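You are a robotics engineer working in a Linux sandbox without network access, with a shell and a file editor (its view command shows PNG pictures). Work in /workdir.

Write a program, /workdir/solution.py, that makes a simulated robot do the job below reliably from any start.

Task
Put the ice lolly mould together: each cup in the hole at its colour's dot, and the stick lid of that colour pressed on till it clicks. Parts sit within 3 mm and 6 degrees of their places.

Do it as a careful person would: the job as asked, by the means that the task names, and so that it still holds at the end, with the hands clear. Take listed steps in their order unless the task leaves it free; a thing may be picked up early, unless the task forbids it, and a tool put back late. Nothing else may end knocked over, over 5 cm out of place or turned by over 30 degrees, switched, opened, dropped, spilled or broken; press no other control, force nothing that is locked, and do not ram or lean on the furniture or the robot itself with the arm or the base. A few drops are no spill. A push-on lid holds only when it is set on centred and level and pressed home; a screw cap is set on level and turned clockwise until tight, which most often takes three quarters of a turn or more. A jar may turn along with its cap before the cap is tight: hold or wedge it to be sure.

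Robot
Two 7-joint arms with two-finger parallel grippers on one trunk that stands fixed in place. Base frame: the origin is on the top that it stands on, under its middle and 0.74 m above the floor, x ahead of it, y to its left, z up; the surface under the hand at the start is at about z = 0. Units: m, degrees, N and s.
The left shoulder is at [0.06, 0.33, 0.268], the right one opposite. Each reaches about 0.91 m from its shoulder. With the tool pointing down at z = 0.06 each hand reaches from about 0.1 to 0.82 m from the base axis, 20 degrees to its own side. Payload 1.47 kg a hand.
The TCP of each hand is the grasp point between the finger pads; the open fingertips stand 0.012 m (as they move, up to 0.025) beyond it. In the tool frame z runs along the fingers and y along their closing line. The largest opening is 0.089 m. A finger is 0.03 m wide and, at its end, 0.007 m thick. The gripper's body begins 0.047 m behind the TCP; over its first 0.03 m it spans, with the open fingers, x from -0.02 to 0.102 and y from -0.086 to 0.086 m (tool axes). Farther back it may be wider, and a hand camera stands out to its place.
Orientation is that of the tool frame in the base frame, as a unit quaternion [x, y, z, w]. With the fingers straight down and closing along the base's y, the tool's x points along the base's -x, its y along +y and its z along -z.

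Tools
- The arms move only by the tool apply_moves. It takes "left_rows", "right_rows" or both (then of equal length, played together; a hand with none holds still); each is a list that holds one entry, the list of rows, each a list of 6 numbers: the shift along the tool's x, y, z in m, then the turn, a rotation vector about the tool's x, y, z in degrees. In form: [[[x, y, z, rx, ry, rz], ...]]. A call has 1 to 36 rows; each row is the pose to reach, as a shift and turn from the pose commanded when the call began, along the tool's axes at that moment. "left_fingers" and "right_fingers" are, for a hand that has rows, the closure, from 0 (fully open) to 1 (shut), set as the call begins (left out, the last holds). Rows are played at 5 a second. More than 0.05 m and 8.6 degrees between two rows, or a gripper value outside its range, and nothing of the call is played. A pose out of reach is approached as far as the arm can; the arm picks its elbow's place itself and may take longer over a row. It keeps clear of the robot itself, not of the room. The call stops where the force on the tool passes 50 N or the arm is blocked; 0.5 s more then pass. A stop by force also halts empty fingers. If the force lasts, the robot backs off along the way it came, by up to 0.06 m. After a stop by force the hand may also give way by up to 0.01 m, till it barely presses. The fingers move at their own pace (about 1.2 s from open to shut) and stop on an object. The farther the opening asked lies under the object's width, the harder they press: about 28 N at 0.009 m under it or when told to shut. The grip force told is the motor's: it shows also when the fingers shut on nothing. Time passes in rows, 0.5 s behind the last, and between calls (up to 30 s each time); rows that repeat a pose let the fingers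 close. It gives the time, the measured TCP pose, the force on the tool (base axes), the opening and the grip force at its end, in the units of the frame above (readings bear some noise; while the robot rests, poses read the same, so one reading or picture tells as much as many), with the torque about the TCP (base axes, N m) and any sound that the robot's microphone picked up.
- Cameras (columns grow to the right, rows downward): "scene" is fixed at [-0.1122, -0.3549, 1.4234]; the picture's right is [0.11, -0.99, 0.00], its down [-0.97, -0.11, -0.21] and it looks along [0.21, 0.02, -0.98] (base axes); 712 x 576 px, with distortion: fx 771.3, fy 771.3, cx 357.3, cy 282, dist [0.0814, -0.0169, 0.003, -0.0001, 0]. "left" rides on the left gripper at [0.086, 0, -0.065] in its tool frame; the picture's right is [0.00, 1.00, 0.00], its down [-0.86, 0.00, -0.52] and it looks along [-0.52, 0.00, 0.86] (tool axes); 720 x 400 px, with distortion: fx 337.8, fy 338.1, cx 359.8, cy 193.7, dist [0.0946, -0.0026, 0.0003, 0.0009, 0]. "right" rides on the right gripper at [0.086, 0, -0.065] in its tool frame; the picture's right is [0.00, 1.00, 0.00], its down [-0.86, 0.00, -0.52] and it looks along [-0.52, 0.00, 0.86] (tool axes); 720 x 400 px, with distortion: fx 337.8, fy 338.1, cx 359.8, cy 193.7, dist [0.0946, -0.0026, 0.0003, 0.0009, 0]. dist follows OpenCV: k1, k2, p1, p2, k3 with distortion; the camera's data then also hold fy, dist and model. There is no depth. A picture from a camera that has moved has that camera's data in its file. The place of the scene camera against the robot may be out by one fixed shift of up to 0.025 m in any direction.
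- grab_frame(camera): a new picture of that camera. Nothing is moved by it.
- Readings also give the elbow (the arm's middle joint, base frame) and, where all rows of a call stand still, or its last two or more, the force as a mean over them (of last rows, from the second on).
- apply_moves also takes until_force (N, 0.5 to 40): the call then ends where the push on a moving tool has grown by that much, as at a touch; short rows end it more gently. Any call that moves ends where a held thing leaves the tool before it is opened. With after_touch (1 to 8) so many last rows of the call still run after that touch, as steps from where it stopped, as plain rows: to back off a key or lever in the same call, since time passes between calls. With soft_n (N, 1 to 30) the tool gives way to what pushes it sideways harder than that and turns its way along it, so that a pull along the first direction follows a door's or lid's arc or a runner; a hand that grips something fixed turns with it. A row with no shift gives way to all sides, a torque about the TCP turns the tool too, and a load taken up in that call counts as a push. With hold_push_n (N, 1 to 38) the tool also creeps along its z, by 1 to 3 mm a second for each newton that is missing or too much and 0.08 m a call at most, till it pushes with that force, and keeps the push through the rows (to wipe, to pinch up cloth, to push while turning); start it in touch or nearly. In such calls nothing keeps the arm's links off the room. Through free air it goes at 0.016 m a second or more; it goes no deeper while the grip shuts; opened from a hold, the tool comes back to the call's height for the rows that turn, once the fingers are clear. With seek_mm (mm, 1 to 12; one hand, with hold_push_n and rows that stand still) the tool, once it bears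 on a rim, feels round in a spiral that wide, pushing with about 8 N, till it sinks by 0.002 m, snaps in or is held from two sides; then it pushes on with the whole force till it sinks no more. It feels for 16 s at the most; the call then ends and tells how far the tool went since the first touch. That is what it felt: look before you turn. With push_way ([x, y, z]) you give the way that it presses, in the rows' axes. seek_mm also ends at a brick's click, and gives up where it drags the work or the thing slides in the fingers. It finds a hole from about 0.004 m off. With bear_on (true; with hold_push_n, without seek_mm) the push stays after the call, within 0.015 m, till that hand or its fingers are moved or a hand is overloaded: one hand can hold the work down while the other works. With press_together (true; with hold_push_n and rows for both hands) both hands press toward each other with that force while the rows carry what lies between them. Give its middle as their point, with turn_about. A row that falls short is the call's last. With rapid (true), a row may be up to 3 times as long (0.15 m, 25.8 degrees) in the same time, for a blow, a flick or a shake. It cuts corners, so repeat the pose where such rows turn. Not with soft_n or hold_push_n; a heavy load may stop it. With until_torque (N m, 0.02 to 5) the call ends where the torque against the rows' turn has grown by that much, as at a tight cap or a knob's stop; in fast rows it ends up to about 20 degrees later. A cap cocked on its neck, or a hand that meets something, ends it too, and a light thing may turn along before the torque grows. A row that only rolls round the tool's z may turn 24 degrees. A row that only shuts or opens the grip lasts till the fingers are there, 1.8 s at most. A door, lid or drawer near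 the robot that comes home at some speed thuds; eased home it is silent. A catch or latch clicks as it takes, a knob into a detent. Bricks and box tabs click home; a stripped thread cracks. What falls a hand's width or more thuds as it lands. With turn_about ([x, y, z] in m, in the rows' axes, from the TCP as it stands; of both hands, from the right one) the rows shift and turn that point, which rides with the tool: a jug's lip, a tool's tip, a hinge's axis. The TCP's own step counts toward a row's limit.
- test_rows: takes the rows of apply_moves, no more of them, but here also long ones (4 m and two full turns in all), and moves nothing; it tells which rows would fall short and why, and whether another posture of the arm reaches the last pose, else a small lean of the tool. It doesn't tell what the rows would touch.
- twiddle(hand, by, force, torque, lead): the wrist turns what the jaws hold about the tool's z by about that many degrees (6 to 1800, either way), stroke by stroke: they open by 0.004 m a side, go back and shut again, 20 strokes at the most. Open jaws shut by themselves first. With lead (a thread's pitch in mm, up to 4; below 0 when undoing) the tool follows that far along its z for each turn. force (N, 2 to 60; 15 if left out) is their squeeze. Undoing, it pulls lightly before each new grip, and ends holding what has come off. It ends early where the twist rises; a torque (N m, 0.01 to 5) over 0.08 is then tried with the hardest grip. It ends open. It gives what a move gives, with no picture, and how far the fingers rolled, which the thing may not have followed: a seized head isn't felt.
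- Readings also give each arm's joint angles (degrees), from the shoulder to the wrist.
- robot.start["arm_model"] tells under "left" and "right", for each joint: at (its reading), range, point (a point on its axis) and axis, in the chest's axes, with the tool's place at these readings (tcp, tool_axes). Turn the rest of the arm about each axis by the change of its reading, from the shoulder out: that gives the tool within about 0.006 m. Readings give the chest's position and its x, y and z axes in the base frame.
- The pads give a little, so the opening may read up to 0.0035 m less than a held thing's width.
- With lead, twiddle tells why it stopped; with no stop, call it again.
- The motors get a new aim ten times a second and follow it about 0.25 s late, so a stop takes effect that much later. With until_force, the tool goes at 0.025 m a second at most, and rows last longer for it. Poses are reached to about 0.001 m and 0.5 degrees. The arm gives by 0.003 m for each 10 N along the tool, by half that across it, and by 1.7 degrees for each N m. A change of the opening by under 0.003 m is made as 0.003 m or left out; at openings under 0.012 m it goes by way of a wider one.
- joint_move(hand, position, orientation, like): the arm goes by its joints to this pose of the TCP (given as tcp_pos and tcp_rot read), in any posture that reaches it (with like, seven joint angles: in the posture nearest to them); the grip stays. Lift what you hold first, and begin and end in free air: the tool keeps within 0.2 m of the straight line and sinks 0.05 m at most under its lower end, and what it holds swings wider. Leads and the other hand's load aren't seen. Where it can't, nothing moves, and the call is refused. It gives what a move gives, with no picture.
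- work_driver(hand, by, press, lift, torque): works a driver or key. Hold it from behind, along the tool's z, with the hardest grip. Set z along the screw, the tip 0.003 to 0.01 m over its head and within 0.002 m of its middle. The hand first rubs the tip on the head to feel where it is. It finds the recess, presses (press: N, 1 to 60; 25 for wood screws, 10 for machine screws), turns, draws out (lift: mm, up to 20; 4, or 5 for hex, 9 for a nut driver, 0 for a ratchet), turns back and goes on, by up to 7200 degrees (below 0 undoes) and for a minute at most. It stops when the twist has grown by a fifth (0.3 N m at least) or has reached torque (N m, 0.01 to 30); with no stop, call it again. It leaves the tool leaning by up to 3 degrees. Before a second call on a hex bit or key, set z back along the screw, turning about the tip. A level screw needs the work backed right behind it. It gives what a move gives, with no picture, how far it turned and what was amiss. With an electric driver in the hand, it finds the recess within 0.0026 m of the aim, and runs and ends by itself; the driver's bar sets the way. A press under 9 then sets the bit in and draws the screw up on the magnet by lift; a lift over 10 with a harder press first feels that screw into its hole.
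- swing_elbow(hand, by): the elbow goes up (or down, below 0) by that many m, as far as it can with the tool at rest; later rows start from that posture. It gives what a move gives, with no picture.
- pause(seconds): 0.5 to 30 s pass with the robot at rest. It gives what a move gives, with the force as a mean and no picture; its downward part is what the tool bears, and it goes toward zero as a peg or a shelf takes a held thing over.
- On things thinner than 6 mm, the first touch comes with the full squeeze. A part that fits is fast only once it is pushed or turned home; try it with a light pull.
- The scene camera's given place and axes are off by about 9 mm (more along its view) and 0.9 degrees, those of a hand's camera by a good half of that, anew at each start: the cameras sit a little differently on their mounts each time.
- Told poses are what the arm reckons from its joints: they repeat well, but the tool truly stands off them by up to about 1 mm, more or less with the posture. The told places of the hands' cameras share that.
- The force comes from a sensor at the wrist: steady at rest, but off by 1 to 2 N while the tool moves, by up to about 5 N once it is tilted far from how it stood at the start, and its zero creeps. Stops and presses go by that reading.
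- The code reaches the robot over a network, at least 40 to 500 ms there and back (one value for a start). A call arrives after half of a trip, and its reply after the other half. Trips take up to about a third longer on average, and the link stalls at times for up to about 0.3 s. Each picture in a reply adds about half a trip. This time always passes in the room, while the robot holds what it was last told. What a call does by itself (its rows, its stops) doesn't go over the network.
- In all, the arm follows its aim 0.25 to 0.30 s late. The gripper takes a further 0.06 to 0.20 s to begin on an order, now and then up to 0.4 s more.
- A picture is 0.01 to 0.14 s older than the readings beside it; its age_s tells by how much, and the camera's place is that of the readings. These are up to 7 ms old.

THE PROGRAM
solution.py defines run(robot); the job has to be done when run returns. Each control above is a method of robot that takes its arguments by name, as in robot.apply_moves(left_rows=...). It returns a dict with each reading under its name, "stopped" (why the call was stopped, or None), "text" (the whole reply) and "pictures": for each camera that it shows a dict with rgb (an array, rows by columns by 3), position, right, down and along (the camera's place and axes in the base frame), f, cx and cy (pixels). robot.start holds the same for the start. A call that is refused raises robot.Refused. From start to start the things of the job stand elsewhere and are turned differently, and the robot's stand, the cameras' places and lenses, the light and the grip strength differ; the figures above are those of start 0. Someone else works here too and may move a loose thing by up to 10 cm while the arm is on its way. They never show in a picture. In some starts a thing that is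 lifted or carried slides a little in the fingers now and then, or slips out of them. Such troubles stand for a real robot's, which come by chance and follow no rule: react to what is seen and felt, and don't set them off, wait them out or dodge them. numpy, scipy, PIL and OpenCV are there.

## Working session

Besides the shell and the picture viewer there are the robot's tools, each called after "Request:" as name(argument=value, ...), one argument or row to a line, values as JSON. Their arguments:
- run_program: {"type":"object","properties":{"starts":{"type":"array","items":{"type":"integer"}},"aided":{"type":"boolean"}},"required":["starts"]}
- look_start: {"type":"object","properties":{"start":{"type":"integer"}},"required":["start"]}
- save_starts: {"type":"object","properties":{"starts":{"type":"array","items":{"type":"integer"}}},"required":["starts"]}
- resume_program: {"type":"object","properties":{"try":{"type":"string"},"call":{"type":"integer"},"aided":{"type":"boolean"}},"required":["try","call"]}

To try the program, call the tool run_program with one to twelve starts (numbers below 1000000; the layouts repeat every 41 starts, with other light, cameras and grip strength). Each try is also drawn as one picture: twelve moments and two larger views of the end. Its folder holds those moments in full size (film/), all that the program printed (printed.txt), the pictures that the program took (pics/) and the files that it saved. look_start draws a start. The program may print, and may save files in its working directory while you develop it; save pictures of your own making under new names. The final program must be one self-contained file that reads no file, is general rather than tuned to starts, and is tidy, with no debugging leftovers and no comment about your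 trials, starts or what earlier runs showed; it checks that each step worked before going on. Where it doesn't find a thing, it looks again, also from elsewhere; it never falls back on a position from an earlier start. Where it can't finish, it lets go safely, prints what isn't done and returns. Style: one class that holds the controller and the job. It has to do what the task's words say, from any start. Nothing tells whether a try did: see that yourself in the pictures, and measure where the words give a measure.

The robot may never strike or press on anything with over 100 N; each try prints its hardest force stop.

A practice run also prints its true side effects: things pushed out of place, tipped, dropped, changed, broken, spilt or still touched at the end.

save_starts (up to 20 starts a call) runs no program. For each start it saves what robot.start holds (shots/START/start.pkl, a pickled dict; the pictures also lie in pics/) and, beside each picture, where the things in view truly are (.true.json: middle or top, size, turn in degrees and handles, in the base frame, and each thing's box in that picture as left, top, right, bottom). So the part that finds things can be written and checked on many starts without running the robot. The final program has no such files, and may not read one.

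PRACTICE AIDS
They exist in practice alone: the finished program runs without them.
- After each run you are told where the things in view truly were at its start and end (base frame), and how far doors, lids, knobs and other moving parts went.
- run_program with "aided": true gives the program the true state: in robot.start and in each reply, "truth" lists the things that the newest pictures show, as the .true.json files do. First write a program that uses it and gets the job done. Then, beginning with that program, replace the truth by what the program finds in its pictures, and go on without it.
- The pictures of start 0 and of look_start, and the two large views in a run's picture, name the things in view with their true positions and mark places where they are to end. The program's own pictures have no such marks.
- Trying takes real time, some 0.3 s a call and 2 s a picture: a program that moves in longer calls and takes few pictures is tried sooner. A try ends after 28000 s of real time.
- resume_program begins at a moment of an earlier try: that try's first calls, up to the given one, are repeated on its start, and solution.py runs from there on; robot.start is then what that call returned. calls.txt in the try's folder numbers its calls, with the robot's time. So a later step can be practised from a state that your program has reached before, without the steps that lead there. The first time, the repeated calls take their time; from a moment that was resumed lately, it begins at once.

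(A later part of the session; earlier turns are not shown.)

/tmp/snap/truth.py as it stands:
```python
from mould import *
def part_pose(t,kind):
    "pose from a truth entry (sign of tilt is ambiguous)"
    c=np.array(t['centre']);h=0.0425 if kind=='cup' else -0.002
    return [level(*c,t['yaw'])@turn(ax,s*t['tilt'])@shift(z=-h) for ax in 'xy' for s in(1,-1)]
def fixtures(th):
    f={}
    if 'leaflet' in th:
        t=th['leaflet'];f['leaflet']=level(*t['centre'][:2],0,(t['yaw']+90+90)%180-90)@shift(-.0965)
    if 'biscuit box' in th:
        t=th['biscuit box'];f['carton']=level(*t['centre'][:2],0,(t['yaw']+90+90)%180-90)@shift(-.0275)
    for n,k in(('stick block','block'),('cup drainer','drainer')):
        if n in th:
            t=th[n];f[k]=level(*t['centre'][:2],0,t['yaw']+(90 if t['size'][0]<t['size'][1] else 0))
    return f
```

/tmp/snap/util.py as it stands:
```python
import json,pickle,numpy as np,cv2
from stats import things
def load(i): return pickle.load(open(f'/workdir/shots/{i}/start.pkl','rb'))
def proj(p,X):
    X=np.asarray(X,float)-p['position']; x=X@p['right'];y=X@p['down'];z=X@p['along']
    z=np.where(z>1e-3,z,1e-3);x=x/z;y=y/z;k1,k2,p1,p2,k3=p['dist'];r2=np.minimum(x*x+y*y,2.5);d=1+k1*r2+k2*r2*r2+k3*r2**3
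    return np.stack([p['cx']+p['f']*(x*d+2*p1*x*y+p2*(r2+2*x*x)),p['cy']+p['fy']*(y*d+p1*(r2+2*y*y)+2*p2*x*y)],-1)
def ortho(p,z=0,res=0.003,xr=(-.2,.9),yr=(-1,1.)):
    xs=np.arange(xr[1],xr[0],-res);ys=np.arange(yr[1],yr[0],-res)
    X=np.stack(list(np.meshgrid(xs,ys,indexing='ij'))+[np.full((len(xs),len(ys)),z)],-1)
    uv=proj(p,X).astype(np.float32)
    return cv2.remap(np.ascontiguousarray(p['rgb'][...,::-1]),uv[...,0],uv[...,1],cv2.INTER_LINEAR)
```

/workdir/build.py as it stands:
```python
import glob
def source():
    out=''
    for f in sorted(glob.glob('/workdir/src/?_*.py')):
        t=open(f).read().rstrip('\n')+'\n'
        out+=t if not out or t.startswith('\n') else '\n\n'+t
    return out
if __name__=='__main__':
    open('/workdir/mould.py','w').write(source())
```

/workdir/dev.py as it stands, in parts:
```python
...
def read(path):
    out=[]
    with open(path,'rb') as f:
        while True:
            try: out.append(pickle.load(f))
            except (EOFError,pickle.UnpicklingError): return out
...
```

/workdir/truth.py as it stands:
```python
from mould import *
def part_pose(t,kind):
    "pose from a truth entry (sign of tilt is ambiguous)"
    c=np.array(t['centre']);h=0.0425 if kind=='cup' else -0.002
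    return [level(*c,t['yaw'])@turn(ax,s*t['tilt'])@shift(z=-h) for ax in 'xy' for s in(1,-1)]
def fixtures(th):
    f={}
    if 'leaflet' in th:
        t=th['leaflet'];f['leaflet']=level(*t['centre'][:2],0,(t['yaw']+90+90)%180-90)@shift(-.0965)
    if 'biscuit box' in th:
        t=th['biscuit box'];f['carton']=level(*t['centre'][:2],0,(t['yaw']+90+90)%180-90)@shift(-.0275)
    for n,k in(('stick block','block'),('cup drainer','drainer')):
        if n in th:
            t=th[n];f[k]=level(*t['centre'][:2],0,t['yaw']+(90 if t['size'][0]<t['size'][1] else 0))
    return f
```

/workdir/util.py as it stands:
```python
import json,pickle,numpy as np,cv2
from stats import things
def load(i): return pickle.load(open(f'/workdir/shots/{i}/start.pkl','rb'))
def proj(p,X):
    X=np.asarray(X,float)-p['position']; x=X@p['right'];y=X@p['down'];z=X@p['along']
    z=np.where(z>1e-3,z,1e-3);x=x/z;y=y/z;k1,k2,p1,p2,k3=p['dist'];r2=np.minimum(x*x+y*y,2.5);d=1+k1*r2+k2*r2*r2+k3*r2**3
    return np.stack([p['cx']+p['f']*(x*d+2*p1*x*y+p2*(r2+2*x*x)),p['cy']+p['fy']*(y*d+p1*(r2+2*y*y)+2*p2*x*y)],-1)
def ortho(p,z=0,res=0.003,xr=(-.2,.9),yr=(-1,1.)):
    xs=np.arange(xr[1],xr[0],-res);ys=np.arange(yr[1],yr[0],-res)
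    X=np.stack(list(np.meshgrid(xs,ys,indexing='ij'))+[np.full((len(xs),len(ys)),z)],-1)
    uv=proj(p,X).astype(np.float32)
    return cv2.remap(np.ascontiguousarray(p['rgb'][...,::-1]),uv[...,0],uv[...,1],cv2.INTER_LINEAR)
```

```bash
cd /workdir && cat src/g_job.py; cat spy.py
```

```text
    # ------------------------------------------------------------ the steps of the job

    def middle(self, part):
        if part.pose is None:
            raise RuntimeError(f"the {part.name} is no longer where it was")
        return carry(part.pose, part.shape.middle)

    def hover(self, hand, posture):
        """Brings a hand to a posture from which it goes down; tells whether it was there already."""
        if self.departure(hand, posture) < 0.04 and apart(self.tool(hand), tool_at(self.arms[hand], posture))[1] < 20:
            return True
        self.park(OTHER[hand])
        self.rise(hand)
        self.travel(hand, posture)
        return False

    def take(self, hand, part, grasp):
        """Feels forward to a grasp and shuts the fingers; opens them again and raises if they don't hold the part."""
        tool, opening = part.pose @ grasp.tool, self.width(hand)
        self.slide(hand, tool @ shift(z=-0.03), tool, step=0.006, guard=4)
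        short = apart(self.tool(hand), tool)[0]
        if short < 0.004:
            self.fingers(hand, grasp.width - SQUEEZE)
        if short >= 0.004 or not self.gripping(hand) or not grasp.width - 0.0045 < self.width(hand) < grasp.span + 0.0035:
            part.misses.append((hand, grasp))
            self.fingers(hand, opening)
            self.slide(hand, self.tool(hand) @ shift(z=short - 0.045), step=0.012)
            raise RuntimeError(f"the {hand} hand missed the {part.name}")
        # The pads draw the part to their middle; only its place along them is kept.
        off = inverse(self.tool(hand)) @ tool
        part.hand, part.grasp = hand, grasp
        part.taken = part.grip = shift(off[0, 3], 0, off[2, 3]) @ inverse(grasp.tool)
        part.pose = self.tool(hand) @ part.grip

    def pick(self, part, onward=None):
        plan = self.plan_pick(part, onward)
        for attempt in range(5):
            if plan is None:
                raise RuntimeError(f"no hand gets at the {part.name}")
            if self.hover(plan.hand, plan.above) and attempt:
                break
            self.fingers(plan.hand, plan.opening)
            self.look(plan.hand, self.middle(part))
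            self.middle(part)
            plan = self.plan_pick(part, onward, plan)
        else:
            raise RuntimeError(f"no steady plan for taking the {part.name}")
        hand, (tool, near, above) = plan.hand, plan.path
        self.slide(hand, above, opening=plan.opening)
        if not self.slide(hand, near, step=0.01, guard=6):
            part.misses.append((hand, plan.grasp))
            raise RuntimeError(f"the {hand} hand met something on its way to the {part.name}")
        self.look(hand, self.middle(part))
        if part.pose is None or np.any(np.greater(apart(part.pose @ plan.grasp.tool, tool), (0.006, 8))):
            raise RuntimeError(f"the {part.name} is no longer where it was")
        self.take(hand, part, plan.grasp)
        self.rise(hand)
        self.look(hand)

    def close_in(self, part, onward, grasp):
        """Measures a held part from where the free hand waits, and takes it by this grasp or one like it."""
        taker, views = OTHER[part.hand], [self.snap(part.hand)]
        for back in (0.04, None):
            views.append(self.snap(taker))
            self.track_load(part, views)
            turns = np.array([apart(part.pose @ other.tool, self.tool(taker))[1] if other.width == grasp.width
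                              else np.inf for other in part.shape.grasps])
            costs = np.where(turns < 20, self.taking_costs(part, onward) + 0.02 * turns, np.inf)
            if not np.isfinite(costs.min()):
                raise RuntimeError(f"the {part.name} has slid in the fingers")
            grasp = part.shape.grasps[costs.argmin()]
            if back:
                self.slide(taker, part.pose @ grasp.tool @ shift(z=-back), step=0.01, guard=6)
        self.take(taker, part, grasp)

    def hand_over(self, part, onward):
        giver, taker, opening = part.hand, OTHER[part.hand], self.width(part.hand) + HANDOVER_OPENING
        self.park(taker)
        plan = self.plan_handover(part, onward)
        self.travel(giver, plan.meet)
        self.fingers(taker, plan.grasp.width + HANDOVER_OPENING)
        self.travel(taker, plan.wait)
        try:
            self.close_in(part, onward, plan.grasp)
        except RuntimeError:
            self.slide(taker, tool_at(self.arms[taker], plan.wait), step=0.012, guard=6)
            self.park(taker)
            raise
        self.fingers(giver, opening)
        self.slide(giver, self.tool(giver) @ shift(z=-HANDOVER_GAP), step=0.012)
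        self.park(giver)
        self.look(taker)

    def let_go(self, part, frame):
        """Opens the fingers on a part that now rests at this pose, leaves it and looks at it."""
        hand = part.hand
        part.hand, part.pose, part.views = None, frame, []
        self.fingers(hand, self.width(hand) + 0.012)
        self.slide(hand, self.tool(hand) @ shift(z=-0.04), step=0.012)
        self.rise(hand)
        self.look(hand, self.middle(part))

    def lower(self, part, frame, height, step, guard):
        """Brings a held part over a pose and down to this height or to a touch; gives its height then."""
        tool = twin(frame, part.pose) @ inverse(part.grip)
        self.slide(part.hand, shift(z=(part.pose - frame)[2, 3]) @ tool, shift(z=height) @ tool, step=step, guard=guard)
        return (part.pose - frame)[2, 3]

    def set_down(self, part):
        put = self.plan_set_down(part)
        self.hover(part.hand, put.above)
        self.look(part.hand)
        self.lower(part, put.target, 0.02, 0.01, 4)
        self.lower(part, put.target, -0.01, 0.004, 3)
        self.let_go(part, part.pose)

    def press(self, part, seat, rest):
        """Lets a lid settle level on its cup, takes it anew and presses, giving way sideways, till it clicks."""
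        hand, clicks = part.hand, self.clicks
        self.fingers(hand, part.grasp.width + 0.008)
        self.slide(hand, shift(*(seat - part.pose)[:2, 3], 0.001) @ self.tool(hand))
        self.fingers(hand, part.grasp.width - SQUEEZE)
        part.taken = part.grip = inverse(self.tool(hand)) @ shift(z=0.001) @ seat
        for _ in range(14):
            push = self.force(hand) - rest
            if self.clicks > clicks or push[2] > 40:
                break
            self.slide(hand, shift(*0.00015 * push[:2], -0.0025) @ self.tool(hand))
        self.slide(hand, shift(*0.00015 * push[:2], 0.00045 * push[2]) @ self.tool(hand))

    def insert(self, part):
        """Lowers a held part from over its seat into it; tells whether it was left there."""
        hand, lid, clear, clicks = part.hand, part.kind == "lid", 0.065, self.clicks
        self.lower(part, self.seat(part), clear, 0.015, 6)
        aim = self.tool(hand)
        self.look_at_seat(part)
        seat = twin(self.seat(part), part.pose)
        if np.any(np.greater(apart(shift(z=clear) @ seat @ inverse(part.grip), aim), (0.008, 8))):
            return False
        rest = self.force(hand)
        height = self.lower(part, seat, 0.015, 0.005, 4)
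        if height < 0.018:
            height = self.lower(part, seat, -0.008, 0.0025, 3)
        if lid and 0.004 < height < 0.014:
            self.note(self.robot.apply_moves(**{f"{hand}_rows": [[[0.0] * 6] * 2]}, hold_push_n=9, seek_mm=5,
                                             push_way=(-self.tool(hand)[2, :3]).tolist()))
            height = (part.pose - seat)[2, 3]
        if lid and height < 0.008 and self.clicks == clicks:
            self.press(part, seat, rest)
        part.done = part.clicked = lid and self.clicks > clicks
        if part.clicked or not lid and height < 0.012:
            self.let_go(part, seat)
            if part.pose is not None:
                self.check_seat(part)
            return True
        self.slide(hand, shift(z=clear - height) @ self.tool(hand), step=0.012)
        return False

    def look_at_seat(self, part):
        """Measures a held part and its seat."""
        view, cup = self.look(part.hand), self.parts["cup", part.colour]
        if part is not cup:
            if not cup.done:
                raise RuntimeError(f"the {cup.name} is no longer in its hole")
            fit = fit_part([view], cup, cup.pose, self.covers(cup), (0.0015, 0.0015, 0.0003, 0.3, 0.3, 2.5),
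                           anchor=twin(self.seat(cup), cup.pose))
            if fit.count > 30 and fit.share > 0.6:
                cup.pose = fit.pose

    def install(self, part, onward):
        """Takes a part to its seat."""
        self.pick(part, onward)
        looked, setbacks = False, 0
        for _ in range(12):
            put = part.grasp.final and next(self.plan_seating(part.hand, part, [part.grip], part.grasp.width), None)
            if not put:
                looked = False
                try:
                    self.hand_over(part, onward)
                except RuntimeError as trouble:
                    setbacks += 1
                    if not part.hand or not self.gripping(part.hand) or setbacks > 2:
                        raise
                    print(trouble)
            elif not self.hover(part.hand, put.above) or not looked:
                self.look_at_seat(part)
                looked = True
            elif self.insert(part):
                return
            else:
                self.rise(part.hand)
                looked, setbacks = False, setbacks + 1
                if setbacks > 2:
                    break
        raise RuntimeError(f"the {part.name} did not go in")

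    def in_the_stand(self, part):
        envelope = boxes(self.stand, (0, 0, 0.07, *STAND[0][3:5], 0.07, 0))
        return box_distances(carry(part.pose, part.shape.skin), envelope).min() < 0

    def ready(self, part):
        """Whether a part's seat is there and free."""
        seat = boxes(self.seat(part), part.shape.sizes)
        return (part.kind == "cup" or self.parts["cup", part.colour].done) and not any(
            box_distances(carry(other.pose, other.shape.skin), seat).min() < 0.002
            for other in self.parts.values() if other is not part and other.pose is not None and not other.done)

    def next_part(self):
        """What lies in the stand comes first, then the cups and then the lids; what gave trouble waits a while."""
        def turn_of(part):
            group = 0 if self.in_the_stand(part) else 1 if part.kind == "cup" else 2
            return group, part.failures // 2, ORDER[part.kind].index(COLOURS[part.colour])

        return min((part for part in self.parts.values() if part.pose is not None and not part.done
                    and part.failures < 5 and (self.ready(part) or self.in_the_stand(part))), key=turn_of, default=None)

    def work_on(self, part):
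        """Seats a part or, if that can't be done from where it lies, moves it to a free place."""
        onward = self.ready(part) and self.onward_costs(part)
        if onward and self.plan_pick(part, onward):
            self.install(part, onward)
        elif part.failures >= 2 or self.in_the_stand(part):
            self.pick(part)
            self.set_down(part)

    def recover(self):
        """Leaves both hands empty and over the things."""
        for hand in HANDS:
            self.rise(hand)
        for part in [self.load(hand) for hand in HANDS if self.load(hand)]:
            for _ in range(2):
                try:
                    if part.hand and self.gripping(part.hand):
                        self.set_down(part)
                except RuntimeError as trouble:
                    print(trouble)
            if part.hand and self.gripping(part.hand):
                self.lower(part, shift(z=-part.pose[2, 3]) @ part.pose, -0.02, 0.012, 3)
                self.let_go(part, part.pose)
            elif part.hand:
                self.lose(part)

    def attempt(self, step, *arguments):
        try:
            step(*arguments)
        except RuntimeError as trouble:
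            print(trouble)
            self.recover()

    def inspect(self):
        """Looks the stand over."""
        hand = "left" if self.stand[1, 3] > 0 else "right"
        self.park(OTHER[hand])
        self.rise(hand)
        spots = self.viewpoints(hand, [carry(self.stand, PLATE * UP)], 0.28, range(-180, 180, 30), (28, 10))
        if spots:
            self.travel(hand, min(spots, key=lambda spot: spot.cost).posture)
            self.look(hand)

    def start_afresh(self):
        """Forgets where the loose things are, and looks over the table again."""
        for hand in HANDS:
            self.park(hand)
        for part in self.parts.values():
            if not part.done:
                self.lose(part)
                part.searches, part.failures = 0, 0
        self.place_fixtures(("block", "drainer"), self.overlook())

    def assemble(self):
        self.survey()
        for number in range(3):
            if number:
                self.attempt(self.start_afresh)
            while True:
                self.attempt(self.search)
                part = self.next_part()
                if part is None:
                    break
                self.attempt(self.work_on, part)
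                part.failures += not part.done
            self.attempt(self.inspect)
            if all(part.done for part in self.parts.values()):
                return

    def run(self):
        self.attempt(self.assemble)
        for hand in HANDS:
            self.attempt(self.park, hand)
        undone = [part.name for part in self.parts.values() if not part.done]
        print("Not done: " + ", ".join(undone) if undone else "The mould is put together.")


def run(robot):
    LollyMould(robot).run()
"development tracing of the controller against the truth"
from dev import *
from truth import *
import mould
def tname(p): return COLOURS[p.colour]+(' lolly cup' if p.kind=='cup' else ' stick lid')
def err(r,p):
    t=r.truth.get(tname(p))
    if p.pose is None or not t: return '%s'%(p.pose is not None and '%s t%.0f'%(p.pose[:3,3].round(3),lean(p.pose)))
    e=(carry(p.pose,(0,0,.0425 if p.kind=='cup' else -.002))-t['centre'])*1e3
    return 'e%s t%.0f/%d y%.0f'%(e.round(1),lean(p.pose),t['tilt'],(heading(p.pose)-t['yaw']+90)%180-90)
FITS=[]
def spy(r,out,m=None):
    m=m or LollyMould(r);depth=[0];m.log=lambda *a:print('%4d %4.0f'%(r.n,m.reading['time_s']),' '*depth[0],*a,file=out,flush=True)
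    def wrap(name,after=None):
        f=getattr(m,name)
        def g(*a,**k):
            lab=' '.join([name]+[x.name if hasattr(x,'name') else x if isinstance(x,str) else x.site if hasattr(x,'site') else '%.3f'%x for x in a if hasattr(x,'name') or hasattr(x,'site') or isinstance(x,(str,float))][:3])
            if not after: m.log(lab)
            depth[0]+=1;FITS.clear()
            try: v=f(*a,**k)
            except RuntimeError as e: depth[0]-=1;m.log('!!',lab,e);raise
            depth[0]-=1
            if after: m.log(lab,after(v,*a))
            return v
        setattr(m,name,g)
    for n in 'survey work_on hand_over set_down recover lose insert start_afresh inspect'.split(): wrap(n)
    wrap('let_go',lambda v,p,*a:'%s %s'%(p.done,err(r,p)))
    wrap('fit_mount',lambda v,h,*a:'%s %s'%(v,(m.mounts[h][:3,3]*1e3).round(1)))
    wrap('plan_pick',lambda v,p,*a:v and '%s %s @%.0f o%.3f c%.1f %s'%(v.hand,v.grasp.site,180-lean(v.path[0]),v.opening,v.cost,err(r,p)))
    wrap('take',lambda v,h,p,g:'w%.4f %s'%(m.width(h),err(r,p)))
    wrap('lower',lambda v,p,*a:'-> %.4f %s'%(v,'STOP' if m.reading['stopped'] else ''))
    wrap('press',lambda v,p,seat,rest:'clicks %d F%s %s'%(m.clicks,(m.force(p.hand)-rest).round(0),err(r,p)))
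    def tl(v,p,views):
        d=p.grip@p.grasp.tool;f=[x for x in FITS if x.pose is p.pose] or FITS[:1]
        return '%s n%d %.2f off %s ry%.0f %s'%('same' if len(FITS)==1 else 'SLID' if f[0].pose is p.pose else 'POOR',f[0].count,f[0].share,(d[[0,2],3]*1e3).round(1),np.degrees(rotation_vector(d[:3,:3]))[1],err(r,p))
    wrap('track_load',tl)
    def ls(v,p):
        t=r.truth.get('lolly stand');c=m.parts['cup',p.colour];f=FITS[-1] if FITS else None
        return ('stand %s'%(((m.stand[:2,3]-t['centre'][:2])*1e3).round(1)) if t else '')+('' if c is p else ' cup n%d %.2f %s'%(f.count,f.share,err(r,c)))
    wrap('look_at_seat',ls)
    return m
if not hasattr(mould,'last'):
    mould.last=None;_f=mould.fit_part
    def fit(*a,**k): FITS.append(_f(*a,**k));del FITS[:-20];return FITS[-1]
    mould.fit_part=fit
def main(robot,limit=None):
    t0=time.time();r=Tap(robot);m=spy(r,open('trace.txt','w'))
    if limit:
        f=m.next_part;m.next_part=lambda:None if sum(p.done for p in m.parts.values())>=limit else f()
    try: m.run()
    except Exception: traceback.print_exc(file=sys.stdout,limit=-4)
    print('real %.0f (robot %.0f) sim %.0f calls %d'%(time.time()-t0,r.spent,m.reading['time_s'],r.n))
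```

```bash
cd /workdir && python build.py && rm -rf /tmp/src_0910 && cp -r src /tmp/src_0910 && python -c "import mould"
```

```text
(no output)
```

Request:
run_program(
  starts=[2,17,20,27,31],
  aided=true,
)

```text
start 2: the program ran to its end; ended at 1182 s after 633 calls; force stops 0; side effects: none; picture: runs/018_start2/film.png
truly, at the start (base frame, m): lolly stand middle [0.31, -0.146, 0.033], turned -63.0 degrees; red lolly cup middle [0.29, 0.109, 0.048], turned -92.0 degrees; yellow lolly cup middle [0.223, 0.197, 0.048], turned -92.0 degrees; blue lolly cup middle [0.459, 0.104, 0.043], turned 2.0 degrees; green lolly cup middle [0.474, -0.017, 0.043], turned 107.0 degrees; purple lolly cup middle [0.293, 0.195, 0.048], turned -92.0 degrees; orange lolly cup middle [0.321, 0.021, 0.043], turned 180.0 degrees; red stick lid middle [0.5, -0.378, 0.02], turned -129.0 degrees; yellow stick lid middle [0.244, -0.606, 0.02], turned -79.0 degrees; blue stick lid middle [0.248, -0.47, 0.054], turned 23.0 degrees; green stick lid middle [0.182, -0.32, 0.02], turned -62.0 degrees; purple stick lid middle [0.404, -0.432, 0.054], turned -92.0 degrees; orange stick lid middle [0.337, -0.344, 0.054], turned -92.0 degrees; stick block middle [0.336, -0.387, 0.028], turned -92.0 degrees; cup drainer middle [0.292, 0.152, 0.012], turned -92.0 degrees; leaflet middle [0.627, -0.088, 0.133], turned -90.0 degrees
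truly, at the end (base frame, m): lolly stand middle [0.31, -0.146, 0.033], turned -63.0 degrees; red lolly cup middle [0.305, -0.071, 0.054], turned -63.0 degrees; yellow lolly cup middle [0.337, -0.131, 0.054], turned -63.0 degrees; blue lolly cup middle [0.368, -0.193, 0.054], turned 117.0 degrees; green lolly cup middle [0.252, -0.099, 0.054], turned 117.0 degrees; purple lolly cup middle [0.281, -0.161, 0.054], turned -63.0 degrees; orange lolly cup middle [0.312, -0.222, 0.054], turned -63.0 degrees; red stick lid middle [0.305, -0.071, 0.087], turned -62.0 degrees; yellow stick lid middle [0.337, -0.131, 0.087], turned -62.0 degrees; blue stick lid middle [0.368, -0.193, 0.087], turned -64.0 degrees; green stick lid middle [0.182, -0.32, 0.02], turned -62.0 degrees; purple stick lid middle [0.281, -0.161, 0.087], turned 116.0 degrees; orange stick lid middle [0.312, -0.222, 0.087], turned -63.0 degrees
the right hand missed the green lid
the right hand missed the green lid
the right hand missed the green lid
the right hand missed the green lid
the right hand missed the green lid
the right hand missed the green lid
the right hand missed the green lid
the right hand missed the green lid
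the right hand missed the green lid
the right hand missed the green lid
the right hand missed the green lid
the right hand missed the green lid
the right hand missed the green lid
the right hand missed the green lid
the right hand missed the green lid
Not done: green lid
real 1550 (robot 1414) sim 1182 calls 633

start 17: the program ran to its end; ended at 894 s after 507 calls; force stops 0; side effects: none; picture: runs/018_start17/film.png
truly, at the start (base frame, m): lolly stand middle [0.284, -0.177, 0.033], turned -173.0 degrees; red lolly cup middle [0.29, 0.077, 0.048], turned -90.0 degrees; yellow lolly cup middle [0.149, 0.181, 0.043], turned 105.0 degrees; blue lolly cup middle [0.409, 0.198, 0.043], turned -77.0 degrees; green lolly cup middle [0.333, -0.025, 0.043], turned -108.0 degrees; purple lolly cup middle [0.298, 0.213, 0.043], turned 177.0 degrees; orange lolly cup middle [0.23, -0.019, 0.043], turned 166.0 degrees; red stick lid middle [0.489, -0.402, 0.02], turned -32.0 degrees; yellow stick lid middle [0.29, -0.443, 0.054], turned -90.0 degrees; blue stick lid middle [0.328, -0.567, 0.02], turned 170.0 degrees; green stick lid middle [0.22, -0.357, 0.054], turned -90.0 degrees; purple stick lid middle [0.4, -0.472, 0.052], turned -110.0 degrees; orange stick lid middle [0.309, -0.231, 0.035], turned -69.0 degrees; stick block middle [0.29, -0.4, 0.028], turned -90.0 degrees; cup drainer middle [0.29, 0.12, 0.012], turned -90.0 degrees; leaflet middle [0.592, -0.069, 0.133], turned -83.0 degrees
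truly, at the end (base frame, m): lolly stand middle [0.284, -0.177, 0.033], turned -173.0 degrees; red lolly cup middle [0.356, -0.198, 0.054], turned -172.0 degrees; yellow lolly cup middle [0.287, -0.209, 0.054], turned -173.0 degrees; blue lolly cup middle [0.221, -0.217, 0.054], turned 7.0 degrees; green lolly cup middle [0.347, -0.139, 0.054], turned -173.0 degrees; purple lolly cup middle [0.279, -0.148, 0.054], turned -172.0 degrees; orange lolly cup middle [0.213, -0.155, 0.054], turned -173.0 degrees; red stick lid middle [0.356, -0.198, 0.087], turned -173.0 degrees; yellow stick lid middle [0.287, -0.209, 0.087], turned 8.0 degrees; blue stick lid middle [0.221, -0.217, 0.087], turned 6.0 degrees; green stick lid middle [0.347, -0.139, 0.087], turned 8.0 degrees; purple stick lid middle [0.279, -0.148, 0.087], turned -173.0 degrees; orange stick lid middle [0.213, -0.155, 0.087], turned -175.0 degrees
the yellow cup is no longer where it was
The mould is put together.
real 1275 (robot 1158) sim 894 calls 507

start 20: the program ran to its end; ended at 1212 s after 660 calls; force stops 0; side effects: none; picture: runs/018_start20/film.png
truly, at the start (base frame, m): lolly stand middle [0.271, -0.115, 0.033], turned 172.0 degrees; red lolly cup middle [0.243, 0.035, 0.048], turned -90.0 degrees; yellow lolly cup middle [0.172, 0.121, 0.048], turned -90.0 degrees; blue lolly cup middle [0.486, 0.208, 0.043], turned 57.0 degrees; green lolly cup middle [0.436, 0.053, 0.043], turned -87.0 degrees; purple lolly cup middle [0.327, 0.246, 0.043], turned -67.0 degrees; orange lolly cup middle [0.173, 0.035, 0.048], turned -90.0 degrees; red stick lid middle [0.478, -0.293, 0.02], turned 43.0 degrees; yellow stick lid middle [0.34, -0.393, 0.054], turned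 -90.0 degrees; green stick lid middle [0.212, -0.268, 0.02], turned 122.0 degrees; purple stick lid middle [0.539, -0.494, 0.02], turned 119.0 degrees; orange stick lid middle [0.244, -0.174, 0.025], turned 134.0 degrees; leaflet middle [0.654, -0.133, 0.133], turned -94.0 degrees; cup drainer middle [0.243, 0.078, 0.012], turned -90.0 degrees; stick block middle [0.34, -0.35, 0.028], turned -90.0 degrees
truly, at the end (base frame, m): lolly stand middle [0.271, -0.115, 0.033], turned 173.0 degrees; red lolly cup middle [0.335, -0.154, 0.054], turned -8.0 degrees; yellow lolly cup middle [0.267, -0.147, 0.054], turned -8.0 degrees; blue lolly cup middle [0.2, -0.136, 0.054], turned 174.0 degrees; green lolly cup middle [0.343, -0.092, 0.054], turned 172.0 degrees; purple lolly cup middle [0.276, -0.084, 0.054], turned 175.0 degrees; orange lolly cup middle [0.207, -0.075, 0.054], turned 173.0 degrees; red stick lid middle [0.335, -0.154, 0.087], turned 171.0 degrees; yellow stick lid middle [0.267, -0.147, 0.087], turned 172.0 degrees; blue stick lid middle [0.2, -0.136, 0.087], turned 173.0 degrees; green stick lid middle [0.343, -0.092, 0.087], turned 172.0 degrees; purple stick lid middle [0.276, -0.084, 0.087], turned -5.0 degrees; orange stick lid middle [0.207, -0.075, 0.087], turned 172.0 degrees
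the orange lid has slipped out of the hand
the purple cup is no longer where it was
the left hand missed the blue lid
the left hand missed the blue lid
the left hand missed the blue lid
the orange lid is no longer where it was
The mould is put together.
real 1658 (robot 1528) sim 1212 calls 660

start 27: the program ran to its end; ended at 998 s after 516 calls; force stops 0; side effects: none; picture: runs/018_start27/film.png
truly, at the start (base frame, m): lolly stand middle [0.273, -0.097, 0.033], turned 120.0 degrees; red lolly cup middle [0.348, 0.107, 0.048], turned -98.0 degrees; yellow lolly cup middle [0.18, 0.082, 0.043], turned -99.0 degrees; blue lolly cup middle [0.414, 0.307, 0.043], turned 115.0 degrees; green lolly cup middle [0.417, 0.097, 0.048], turned -98.0 degrees; purple lolly cup middle [0.338, 0.338, 0.043], turned -172.0 degrees; orange lolly cup middle [0.278, 0.116, 0.048], turned -98.0 degrees; red stick lid middle [0.471, -0.236, 0.02], turned 82.0 degrees; yellow stick lid middle [0.407, -0.498, 0.02], turned 56.0 degrees; blue stick lid middle [0.243, -0.436, 0.053], turned -7.0 degrees; green stick lid middle [0.236, -0.191, 0.03], turned -71.0 degrees; purple stick lid middle [0.5, -0.375, 0.02], turned 174.0 degrees; orange stick lid middle [0.34, -0.307, 0.054], turned -90.0 degrees; stick block middle [0.34, -0.35, 0.028], turned -90.0 degrees; cup drainer middle [0.354, 0.149, 0.012], turned -98.0 degrees; leaflet middle [0.649, -0.112, 0.133], turned -90.0 degrees
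truly, at the end (base frame, m): lolly stand middle [0.274, -0.097, 0.033], turned 120.0 degrees; red lolly cup middle [0.28, -0.171, 0.054], turned -59.0 degrees; yellow lolly cup middle [0.246, -0.111, 0.054], turned 120.0 degrees; blue lolly cup middle [0.212, -0.055, 0.054], turned -60.0 degrees; green lolly cup middle [0.335, -0.14, 0.054], turned -60.0 degrees; purple lolly cup middle [0.3, -0.082, 0.054], turned 120.0 degrees; orange lolly cup middle [0.266, -0.022, 0.054], turned -60.0 degrees; red stick lid middle [0.28, -0.171, 0.087], turned -59.0 degrees; yellow stick lid middle [0.246, -0.111, 0.087], turned 121.0 degrees; blue stick lid middle [0.212, -0.055, 0.087], turned 120.0 degrees; green stick lid middle [0.335, -0.14, 0.087], turned 118.0 degrees; purple stick lid middle [0.3, -0.082, 0.087], turned 120.0 degrees; orange stick lid middle [0.266, -0.022, 0.087], turned -61.0 degrees
The mould is put together.
real 1442 (robot 1334) sim 998 calls 516

start 31: the program ran to its end; ended at 842 s after 483 calls; force stops 0; side effects: none; picture: runs/018_start31/film.png
truly, at the start (base frame, m): lolly stand middle [0.305, 0.141, 0.033], turned -6.0 degrees; red lolly cup middle [0.35, 0.392, 0.048], turned -88.0 degrees; yellow lolly cup middle [0.113, 0.452, 0.043], turned -47.0 degrees; blue lolly cup middle [0.417, 0.48, 0.048], turned -88.0 degrees; green lolly cup middle [0.345, 0.291, 0.043], turned 27.0 degrees; purple lolly cup middle [0.347, 0.478, 0.048], turned -88.0 degrees; orange lolly cup middle [0.262, 0.289, 0.043], turned -36.0 degrees; red stick lid middle [0.443, -0.085, 0.02], turned 101.0 degrees; yellow stick lid middle [0.221, -0.221, 0.053], turned 42.0 degrees; blue stick lid middle [0.129, -0.228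, 0.02], turned -78.0 degrees; green stick lid middle [0.177, -0.086, 0.054], turned -93.0 degrees; purple stick lid middle [0.519, -0.134, 0.02], turned -112.0 degrees; orange stick lid middle [0.247, -0.09, 0.054], turned -93.0 degrees; cup drainer middle [0.348, 0.435, 0.012], turned -88.0 degrees; leaflet middle [0.643, 0.219, 0.133], turned -85.0 degrees; stick block middle [0.245, -0.133, 0.028], turned -93.0 degrees
truly, at the end (base frame, m): lolly stand middle [0.305, 0.141, 0.033], turned -6.0 degrees; red lolly cup middle [0.24, 0.177, 0.054], turned -6.0 degrees; yellow lolly cup middle [0.307, 0.171, 0.054], turned 174.0 degrees; blue lolly cup middle [0.375, 0.165, 0.054], turned -5.0 degrees; green lolly cup middle [0.234, 0.116, 0.054], turned -6.0 degrees; purple lolly cup middle [0.302, 0.109, 0.054], turned -6.0 degrees; orange lolly cup middle [0.369, 0.102, 0.054], turned 174.0 degrees; red stick lid middle [0.24, 0.177, 0.087], turned -6.0 degrees; yellow stick lid middle [0.307, 0.171, 0.087], turned -6.0 degrees; blue stick lid middle [0.375, 0.165, 0.087], turned 175.0 degrees; green stick lid middle [0.234, 0.116, 0.087], turned -6.0 degrees; purple stick lid middle [0.302, 0.109, 0.087], turned 175.0 degrees; orange stick lid middle [0.369, 0.102, 0.087], turned 174.0 degrees
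The mould is put together.
real 1215 (robot 1114) sim 842 calls 483
```

```bash
cd /workdir && grep -n "green lid" runs/018_start2/trace.txt | head -40; echo; grep -n -B3 -A3 "blue lid" runs/018_start20/trace.txt | head -80
```

```text
184: 408  764  work_on green lid
185: 408  764   plan_pick green lid right skirt @27 o0.072 c4.0 e[-0.8  0.4 -0.7] t108/108 y0
186: 408  764   plan_pick green lid right skirt @27 o0.072 c4.0 e[-0.8  0.4 -0.7] t108/108 y0
187: 411  770   plan_pick green lid right skirt @27 o0.072 c3.1 e[ 0.   0.6 -0.3] t108/108 y0
188: 417  783   !! take right green lid skirt the right hand missed the green lid
189: 417  783  !! work_on green lid the right hand missed the green lid
191: 419  786  work_on green lid
192: 419  786   plan_pick green lid right skirt @27 o0.072 c6.3 e[-0.2 -0.1 -0.4] t108/108 y0
193: 419  786   plan_pick green lid right skirt @27 o0.072 c6.3 e[-0.2 -0.1 -0.4] t108/108 y0
194: 421  788   plan_pick green lid right skirt @27 o0.072 c5.7 e[-0.1  0.5 -0.5] t108/108 y0
195: 427  801   !! take right green lid skirt the right hand missed the green lid
196: 427  801  !! work_on green lid the right hand missed the green lid
198: 429  804  work_on green lid
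199: 429  804   plan_pick green lid right skirt @27 o0.072 c9.0 e[-0.1  0.1 -0.5] t108/108 y1
200: 429  804   plan_pick green lid right skirt @27 o0.072 c9.0 e[-0.1  0.1 -0.5] t108/108 y1
201: 431  806   plan_pick green lid right skirt @27 o0.072 c8.5 e[ 0.   0.4 -0.6] t109/108 y1
202: 437  819   !! take right green lid skirt the right hand missed the green lid
203: 437  819  !! work_on green lid the right hand missed the green lid
205: 439  822  work_on green lid
206: 439  822   plan_pick green lid right skirt @27 o0.072 c11.6 e[-0.2  0.2 -0.6] t108/108 y1
207: 439  822   plan_pick green lid right skirt @27 o0.072 c11.6 e[-0.2  0.2 -0.6] t108/108 y1
208: 442  825   plan_pick green lid right skirt @27 o0.072 c11.0 e[ 0.1  0.6 -0.6] t109/108 y1
209: 448  838   !! take right green lid skirt the right hand missed the green lid
210: 448  838  !! work_on green lid the right hand missed the green lid
212: 450  841  work_on green lid
213: 450  841   plan_pick green lid right skirt @27 o0.072 c14.0 e[-0.   0.2 -0.6] t108/108 y1
214: 450  841   plan_pick green lid right skirt @27 o0.072 c14.0 e[-0.   0.2 -0.6] t108/108 y1
215: 453  844   plan_pick green lid right skirt @27 o0.072 c13.5 e[ 0.1  0.5 -0.6] t108/108 y1
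216: 459  856   !! take right green lid skirt the right hand missed the green lid
217: 459  856  !! work_on green lid the right hand missed the green lid
221: 466  868   lose green lid
222: 479  884  work_on green lid
223: 479  884   plan_pick green lid right stick @26 o0.022 c4.2 e[0.7 3.3 4.1] t109/108 y1
224: 479  884   plan_pick green lid right stick @26 o0.022 c4.2 e[0.7 3.3 4.1] t109/108 y1
225: 484  902   plan_pick green lid right skirt @26 o0.072 c16.7 e[0.5 0.3 0.3] t109/108 y1
226: 489  913   plan_pick green lid right skirt @26 o0.072 c16.0 e[ 0.2  0.5 -0.5] t109/108 y1
227: 495  926   !! take right green lid skirt the right hand missed the green lid
228: 495  926  !! work_on green lid the right hand missed the green lid
230: 497  930  work_on green lid
231: 497  930   plan_pick green lid right skirt @27 o0.072 c19.2 e[-0.2  0.1 -0.8] t108/108 y1

136- 293  550    lower orange cup 0.015 0.005 -> 0.0149 
137- 294  552    lower orange cup -0.008 0.003 -> 0.0001 STOP
138- 299  558    let_go orange cup True e[-0.4  0.6 -0.5] t0/0 y-1
139: 299  558  work_on blue lid
140: 299  558   plan_pick blue lid right stick @18 o0.028 c3.5 e[-0.  -0.2 -0.5] t108/108 y1
141: 299  558   plan_pick blue lid right stick @18 o0.028 c3.5 e[-0.  -0.2 -0.5] t108/108 y1
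142: 303  566   plan_pick blue lid right stick @18 o0.028 c2.6 e[-0.3 -0.3 -0.5] t108/108 y1
143: 308  578   take right blue lid stick w0.0109 e[-0.5  0.  -0.7] t108/108 y0
144: 311  582   track_load blue lid same n100 0.82 off [ 0.4 -0.4] ry1 e[-0.  -0.   0.3] t107/108 y-0
145: 311  582   hand_over blue lid
146: 317  590    track_load blue lid POOR n172 0.13 off [ 0.4 -0.4] ry1 e[-3.6 -7.2 16.7] t70/112 y-1
147: 319  593    track_load blue lid POOR n242 0.12 off [ 0.4 -0.4] ry1 e[-3.6 -7.2 16.6] t70/112 y-0
148: 323  601    !! take left blue lid handle the left hand missed the blue lid
149: 325  605   !! hand_over blue lid the left hand missed the blue lid
150: 325  605   hand_over blue lid
151: 331  612    track_load blue lid POOR n186 0.12 off [ 0.4 -0.4] ry1 e[-3.4 -7.6 16.1] t70/112 y-1
152: 333  616    track_load blue lid POOR n256 0.09 off [ 0.4 -0.4] ry1 e[-3.4 -7.6 16.1] t70/112 y-1
153: 337  624    !! take left blue lid handle the left hand missed the blue lid
154: 340  631   !! hand_over blue lid the left hand missed the blue lid
155: 340  631   hand_over blue lid
156: 345  637    track_load blue lid POOR n168 0.11 off [ 0.4 -0.4] ry1 e[-2.9 -6.8 16. ] t70/112 y-1
157: 347  640    track_load blue lid POOR n231 0.11 off [ 0.4 -0.4] ry1 e[-3.  -6.8 15.9] t70/112 y-1
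158: 351  648    !! take left blue lid handle the left hand missed the blue lid
159: 353  653   !! hand_over blue lid the left hand missed the blue lid
160: 353  653  !! work_on blue lid the left hand missed the blue lid
161- 353  653  recover
162: 353  653   set_down blue lid
163: 356  658    track_load blue lid POOR n94 0.12 off [ 0.4 -0.4] ry1 e[ 4.  -3.7 17.9] t108/153 y-1
164: 357  664    lower blue lid 0.020 0.010 -> 0.0423 STOP
165: 358  665    lower blue lid -0.010 0.004 -> 0.0423 STOP
166: 363  672     lose blue lid
167: 363  672    let_go blue lid False e[-0.8  0.2 -0.4] t107/108 y1
168: 363  672  work_on blue lid
169: 363  672   plan_pick blue lid right skirt @3 o0.072 c2.2 e[-0.8  0.2 -0.4] t107/108 y1
170: 363  672   plan_pick blue lid right skirt @3 o0.072 c2.2 e[-0.8  0.2 -0.4] t107/108 y1
171: 366  677   plan_pick blue lid right skirt @3 o0.072 c1.4 e[-1.   0.3 -0.6] t108/108 y0
172: 371  690   take right blue lid skirt w0.0528 e[-1.1  0.7 -1.1] t108/108 y0
173: 374  693   track_load blue lid same n103 0.83 off [0.5 0.2] ry0 e[-0.2 -0.1 -0.6] t107/108 y-0
174: 374  693   hand_over blue lid
175: 381  705    track_load blue lid SLID n168 0.90 off [2.1 1.3] ry1 e[-0.3  0.  -0.6] t27/27 y0
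176: 383  708    track_load blue lid SLID n239 0.92 off [2.2 1.3] ry1 e[-0.3 -0.  -0.4] t27/27 y-0
177: 385  713    take left blue lid handle w0.0120 e[-0.8  0.  -0.6] t27/27 y-0
178: 390  722    track_load blue lid same n58 0.81 off [ 0.5 -0.2] ry-0 e[-1.1  0.3 -0.3] t27/27 y-1
179: 394  728    track_load blue lid same n65 0.73 off [ 0.6 -0.5] ry-1 e[-0.9  0.2  0.1] t1/1 y-1
180: 394  728   look_at_seat blue lid stand [-0.7  0. ] cup n82 0.89 e[-0.8  0.4 -0.5] t0/0 y1
181: 394  728   insert blue lid
182: 395  732    lower blue lid 0.065 0.015 -> 0.0641 
183: 396  732     track_load blue lid SLID n50 0.67 off [ 2.9 -1.7] ry-3 e[-0.8 -0.1  1.4] t3/1 y-0
184: 396  732    look_at_seat blue lid stand [-0.7  0. ] cup n54 0.88 e[-0.4  0.5 -0.5] t0/0 y-0
185: 397  736    lower blue lid 0.015 0.005 -> 0.0153 
186: 398  738    lower blue lid -0.008 0.003 -> 0.0042 STOP
187: 409  768    press blue lid clicks 1 F[ 1. -3.  4.] e[-0.8 -0.  -0.2] t1/0 y-1
188: 412  772    let_go blue lid True e[-0.4 -1.5  0. ] t0/0 y-1
189- 412  772  work_on yellow lid
190- 412  772   plan_pick yellow lid right handle @0 o0.030 c1.0 e[-0.6 -0.3 -0.6] t0/0 y-1
191- 412  772   plan_pick yellow lid right handle @0 o0.030 c1.0 e[-0.6 -0.3 -0.6] t0/0 y-1
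```

```bash
cd /workdir && cat pic.py hard.py dev.py | head -120
```

```text
"pic.py RUN colour n n n: crops of hand pictures with the colour mask"
import sys
from offview import *
from sheet import sheet
d,col,*ns=sys.argv[1:];L=read('runs/%s/log.pkl'%d);ims=[]
for n in ns:
    if not n.isdigit(): col=n;continue
    n=int(n)
    while L[n][0]!='grab_frame': n-=1
    h=L[n][1]['camera'];rgb=unpack(L[n][2])['pictures'][h]['rgb'];im=balance(rgb);lab=classify(im)
    a=np.clip(im*1.2,0,255).astype(np.uint8);b=a.copy();b[lab!=COLOURS.index(col)]//=4
    a=np.hstack([a[60:400,230:490],b[60:400,230:490]])[...,::-1].copy();cv2.putText(a,'%s%d'%(h[0],n),(5,20),0,.7,(255,255,0),2);ims.append(a)
sheet(ims,3,520)
import sys
from offview import *
from stats import things
from util import load
from sheet import sheet
ims=[]
for a in sys.argv[1:]:
    i,name=a.split(':');i=int(i);th=things(i);t=[v for k,v in th.items() if k.startswith(name.split('_')[0]) and name.split('_')[1] in k][0]
    p=load(i)['pictures']['scene'];v=Record(camera=pose(p['position'],np.c_[p['right'],p['down'],p['along']]),focal=np.array([p['f']]*2),middle=np.array([p['cx'],p['cy']]),dist=np.array(p.get('dist',np.zeros(5))))
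    c=project(v,t['centre']);k=3.0;M=np.array([[k,0,210-k*c[0]],[0,k,210-k*c[1]]]);im=cv2.warpAffine(p['rgb'],M,(420,420),flags=cv2.INTER_CUBIC)[...,::-1].copy()
    cv2.putText(im,a,(5,20),0,.7,(0,255,255),2);ims.append(im);s=th['lolly stand']
    print(a,t['centre'],t['yaw'],t['tilt'],'in stand frame',carry(inverse(level(*s['centre'][:2],0,s['yaw'])),t['centre']).round(3),'stand',s['centre'],s['yaw'])
sheet(ims,3,420)
"development harness: logs every call, for replay"
import os,sys,pickle,time,traceback
sys.path.insert(0,'/workdir')
import numpy as np,cv2
np.set_printoptions(precision=4,suppress=True,linewidth=170)
def pack(r):
    r=dict(r)
    if r.get('pictures'): r['pictures']={c:{**p,'rgb':cv2.imencode('.png',p['rgb'],[cv2.IMWRITE_PNG_COMPRESSION,1])[1]} for c,p in r['pictures'].items()}
    return r
def unpack(r):
    r=dict(r)
    if r.get('pictures'): r['pictures']={c:{**p,'rgb':cv2.imdecode(p['rgb'],1)} for c,p in r['pictures'].items()}
    return r
class Tap:
    def __init__(s,robot):
        s._r=robot;s.start=robot.start;s.Refused=robot.Refused;s._f=open('log.pkl','wb');s.n=0;s.truth={};s.spent=0
        s._put('start',{},robot.start)
    def _put(s,name,kw,r):
        if isinstance(r,dict):
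            for t in r.get('truth') or []: s.truth[t['name']]=t
        pickle.dump((name,kw,pack(r) if isinstance(r,dict) else r),s._f);s._f.flush()
    def __getattr__(s,name):
        def call(**kw):
            s.n+=1;t=time.time()
            try: r=getattr(s._r,name)(**kw)
            except s.Refused as e: s._put(name,kw,str(e));raise
            finally: s.spent+=time.time()-t
            s._put(name,kw,r);return r
        return call
def read(path):
    out=[]
    with open(path,'rb') as f:
        while True:
            try: out.append(pickle.load(f))
            except (EOFError,pickle.UnpicklingError): return out
class End(BaseException): pass
class Replay:
    class Refused(Exception): pass
    def __init__(s,path,strict=True):
        s.log=read(path);s.start=unpack(s.log[0][2]);s.n=0;s.truth={};s.strict=strict
    def __getattr__(s,name):
        def call(**kw):
            s.n+=1
            if s.n>=len(s.log): raise End('end of log')
            n,k,r=s.log[s.n]
            if n!=name: raise End(f'diverged at {s.n}: {name} for {n}')
            if isinstance(r,str): raise s.Refused(r)
            for t in r.get('truth') or []: s.truth[t['name']]=t
            return unpack(r)
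        return call
```

```bash
cd /workdir && cat calls.py | head -30; python - <<'E'
from dev import *
L=read('runs/018_start2/log.pkl')
for n in range(409,421):
    name,kw,r=L[n]
    k={a:(np.round(b[0][-1],4).tolist(),len(b[0])) if a.endswith('rows') else b for a,b in kw.items()}
    print(n,name,k)
    if isinstance(r,dict): print('    ',r['stopped'],r['right_tcp_pos'],r['right_tcp_rot'],r['right_contact_force'],r['right_width'],r['right_grasp_force'],r['right_joint angles'])
print(L[414][2]['text']);print(L[415][2]['text'])
E
```

```text
import sys
from dev import *
def show(path,a=0,b=10**6):
    for i,(n,k,r) in enumerate(read(path+'/log.pkl')):
        if not a<=i<=b: continue
        h=k.get('hand') or k.get('camera') or ('left' if 'left_rows' in k else 'right')
        if n=='grab_frame': print(i,'pic',h);continue
        s=''
        if n=='joint_move': s='like %s pos %s'%(np.round(k['like']),np.round(k['position'],3))
        if n=='apply_moves': s='%d rows to %s %s'%(len(k[h+'_rows'][0]),np.round(np.array(k[h+'_rows'][0][-1])*[1e3,1e3,1e3,1,1,1],1),{x:round(y,2) for x,y in k.items() if 'rows' not in x and not isinstance(y,list)})
        if isinstance(r,str): print(i,n[:5],h,s,'REFUSED',r);continue
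        if 'time_s' not in r or h+'_tcp_pos' not in r: print(i,n,r.get('text'));continue
        print(i,n[:5],h,s,'t',r['time_s'],'q',np.round(r[h+'_joint angles']) if n!='apply_moves' else '',r[h+'_tcp_pos'],'F',r[h+'_contact_force'],'w',r[h+'_width'],(r['stopped'] or '')[-50:],r.get('heard') or '')
if __name__=='__main__': show(sys.argv[1],*map(int,sys.argv[2:]))
409 joint_move {'hand': 'right', 'position': [0.1993309283215442, -0.3106381843481266, 0.18749289325375829], 'like': [60.69646051791796, -54.385749096182465, -37.89946678788243, 156.63637675743126, -22.559002035429945, 99.38350577085122, -163.05791324176954], 'orientation': [-0.23934380886117415, 0.9422626846650385, -0.05026202833118533, -0.22875598955152016]}
     None [0.1997, -0.3101, 0.1869] [-0.24, 0.942, -0.05, -0.23] [-0.3, -0.1, 0.1] 0.024 0.1 [60.1, -53.8, -37.5, 156.7, -22.3, 99.0, -163.7]
410 apply_moves {'right_rows': ([0.0, 0.0, 0.0, 0.0, 0.0, 0.0], 2), 'right_fingers': 0.1853932584269663}
     None [0.1995, -0.3104, 0.187] [-0.24, 0.942, -0.051, -0.23] [-0.5, -0.4, -0.1] 0.0729 0.2 [60.1, -53.8, -37.4, 156.7, -22.3, 99.1, -163.7]
411 grab_frame {'camera': 'right'}Traceback (most recent call last):
  File "<stdin>", line 7, in <module>
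KeyError: 'right_tcp_pos'
```

```bash
cd /workdir && python calls.py runs/018_start2 409 428 | cut -c1-330; python - <<'E'
from dev import *
L=read('runs/018_start2/log.pkl')
print(L[415][2]['text'][:1500])
E
```

```text
409 joint right like [  61.  -54.  -38.  157.  -23.   99. -163.] pos [ 0.199 -0.311  0.187] t 768.1 q [  60.  -54.  -38.  157.  -22.   99. -164.] [0.1997, -0.3101, 0.1869] F [-0.3, -0.1, 0.1] w 0.024  
410 apply right 2 rows to [0. 0. 0. 0. 0. 0.] {'right_fingers': 0.19} t 770.1 q  [0.1995, -0.3104, 0.187] F [-0.5, -0.4, -0.1] w 0.0729  
411 pic right
412 apply right 2 rows to [ 0.6 -0.6 -2.1 -0.3 -0.3 -0.1] {'right_fingers': 0.19} t 771.9 q  [0.2002, -0.3112, 0.1887] F [-0.5, -0.5, 0.2] w 0.0729  
413 apply right 13 rows to [-52.8  -1.5 104.5  -0.2   0.2  -0. ] {'until_force': 6} t 777.5 q  [0.1995, -0.3107, 0.0726] F [-0.5, -0.5, 0.3] w 0.0729  
414 pic right
415 apply right 10 rows to [-0.5 -1.1 45.9  0.3 -0.1  0.3] {'until_force': 4} t 780.1 q  [0.1885, -0.3165, 0.0467] F [-0.4, -0.5, 0.1] w 0.0729  
416 apply right 2 rows to [0. 0. 0. 0. 0. 0.] {'right_fingers': 0.18} t 781.2 q  [0.1885, -0.3165, 0.0467] F [-0.3, -0.5, 0.1] w 0.0729  
417 apply right 4 rows to [  0.   -0.  -27.8   0.    0.    0. ] {} t 782.8 q  [0.2, -0.3109, 0.0719] F [-0.3, -0.6, 0.0] w 0.0729  
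418 apply right 5 rows to [  0.   0. -45.   0.   0.   0.] {} t 784.5 q  [0.2182, -0.3015, 0.1118] F [-0.4, -0.5, 0.1] w 0.0729  
419 apply right 3 rows to [ 19.8   0.4 -38.8   0.    0.    0. ] {} t 785.8 q  [0.2187, -0.3019, 0.155] F [-0.4, -0.5, -0.1] w 0.0729  
420 apply right 2 rows to [0. 0. 0. 0. 0. 0.] {'right_fingers': 0.19} t 787.7 q  [0.2187, -0.3019, 0.1548] F [-0.4, -0.6, -0.1] w 0.0729  
421 pic right
422 apply right 3 rows to [ 34.    1.5 -21.3  -0.2   0.    0. ] {'right_fingers': 0.19} t 789.7 q  [0.1994, -0.311, 0.1896] F [-0.3, -0.6, 0.1] w 0.0729  
423 apply right 13 rows to [-53.5  -2.6 105.3  -0.1   0.1   0.1] {'until_force': 6} t 795.4 q  [0.1997, -0.3118, 0.0718] F [-0.3, -0.7, 0.3] w 0.0729  
424 pic right
425 apply right 9 rows to [-0.7 -0.2 45.1 -1.3 -0.5 -1.6] {'until_force': 4} t 798.1 q  [0.1874, -0.3182, 0.0416] F [-0.1, -0.6, 0.3] w 0.0729  
426 apply right 2 rows to [0. 0. 0. 0. 0. 0.] {'right_fingers': 0.18} t 799.3 q  [0.1875, -0.3181, 0.0416] F [-0.2, -0.6, 0.2] w 0.0729  
427 apply right 4 rows to [  0.    0.  -33.1   0.    0.    0. ] {} t 800.9 q  [0.2003, -0.3124, 0.0714] F [-0.2, -0.5, 0.0] w 0.0729  
428 apply right 5 rows to [  0.   0. -45.   0.   0.   0.] {} t 802.6 q  [0.2195, -0.3043, 0.1118] F [-0.3, -0.6, -0.1] w 0.0729  
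time_s: 780.1
left_tcp_pos: [0.4486, 0.3099, 0.7385]
left_tcp_rot: [0.906, -0.025, 0.423, 0.013]
left_contact_force: [0.3, 0.1, -0.1]
left_moment: [-0.03, 0.0, -0.01]
left_width: 0.024
left_grasp_force: 0.0
left_joint angles: [3.2, -22.1, -0.3, 72.1, 0.3, 79.9, -0.3]
left_elbow: [-0.0011, 0.3342, 0.559]
right_tcp_pos: [0.1885, -0.3165, 0.0467]
right_tcp_rot: [-0.24, 0.943, -0.049, -0.227]
right_contact_force: [-0.4, -0.5, 0.1]
right_moment: [0.12, -0.11, -0.03]
right_width: 0.0729
right_grasp_force: 0.1
right_joint angles: [62.7, -38.1, -58.9, 171.2, -38.5, 68.2, -163.8]
right_elbow: [0.0269, -0.4922, 0.515]
right hand out of reach, approached as far as the arm can: row 7 (row 7: the arm would meet the robot's body; short by 0.008 m and 0.0 degrees)
right joints allow a turn about the tool's z of: [0.0, -20.0]
chest position: [-0.0001, -0.0001, 0.2681]
chest axes: [[1.0, 0.0, 0.0], [0.0, 1.0, 0.0], [0.0, 0.0, 1.0]]
```

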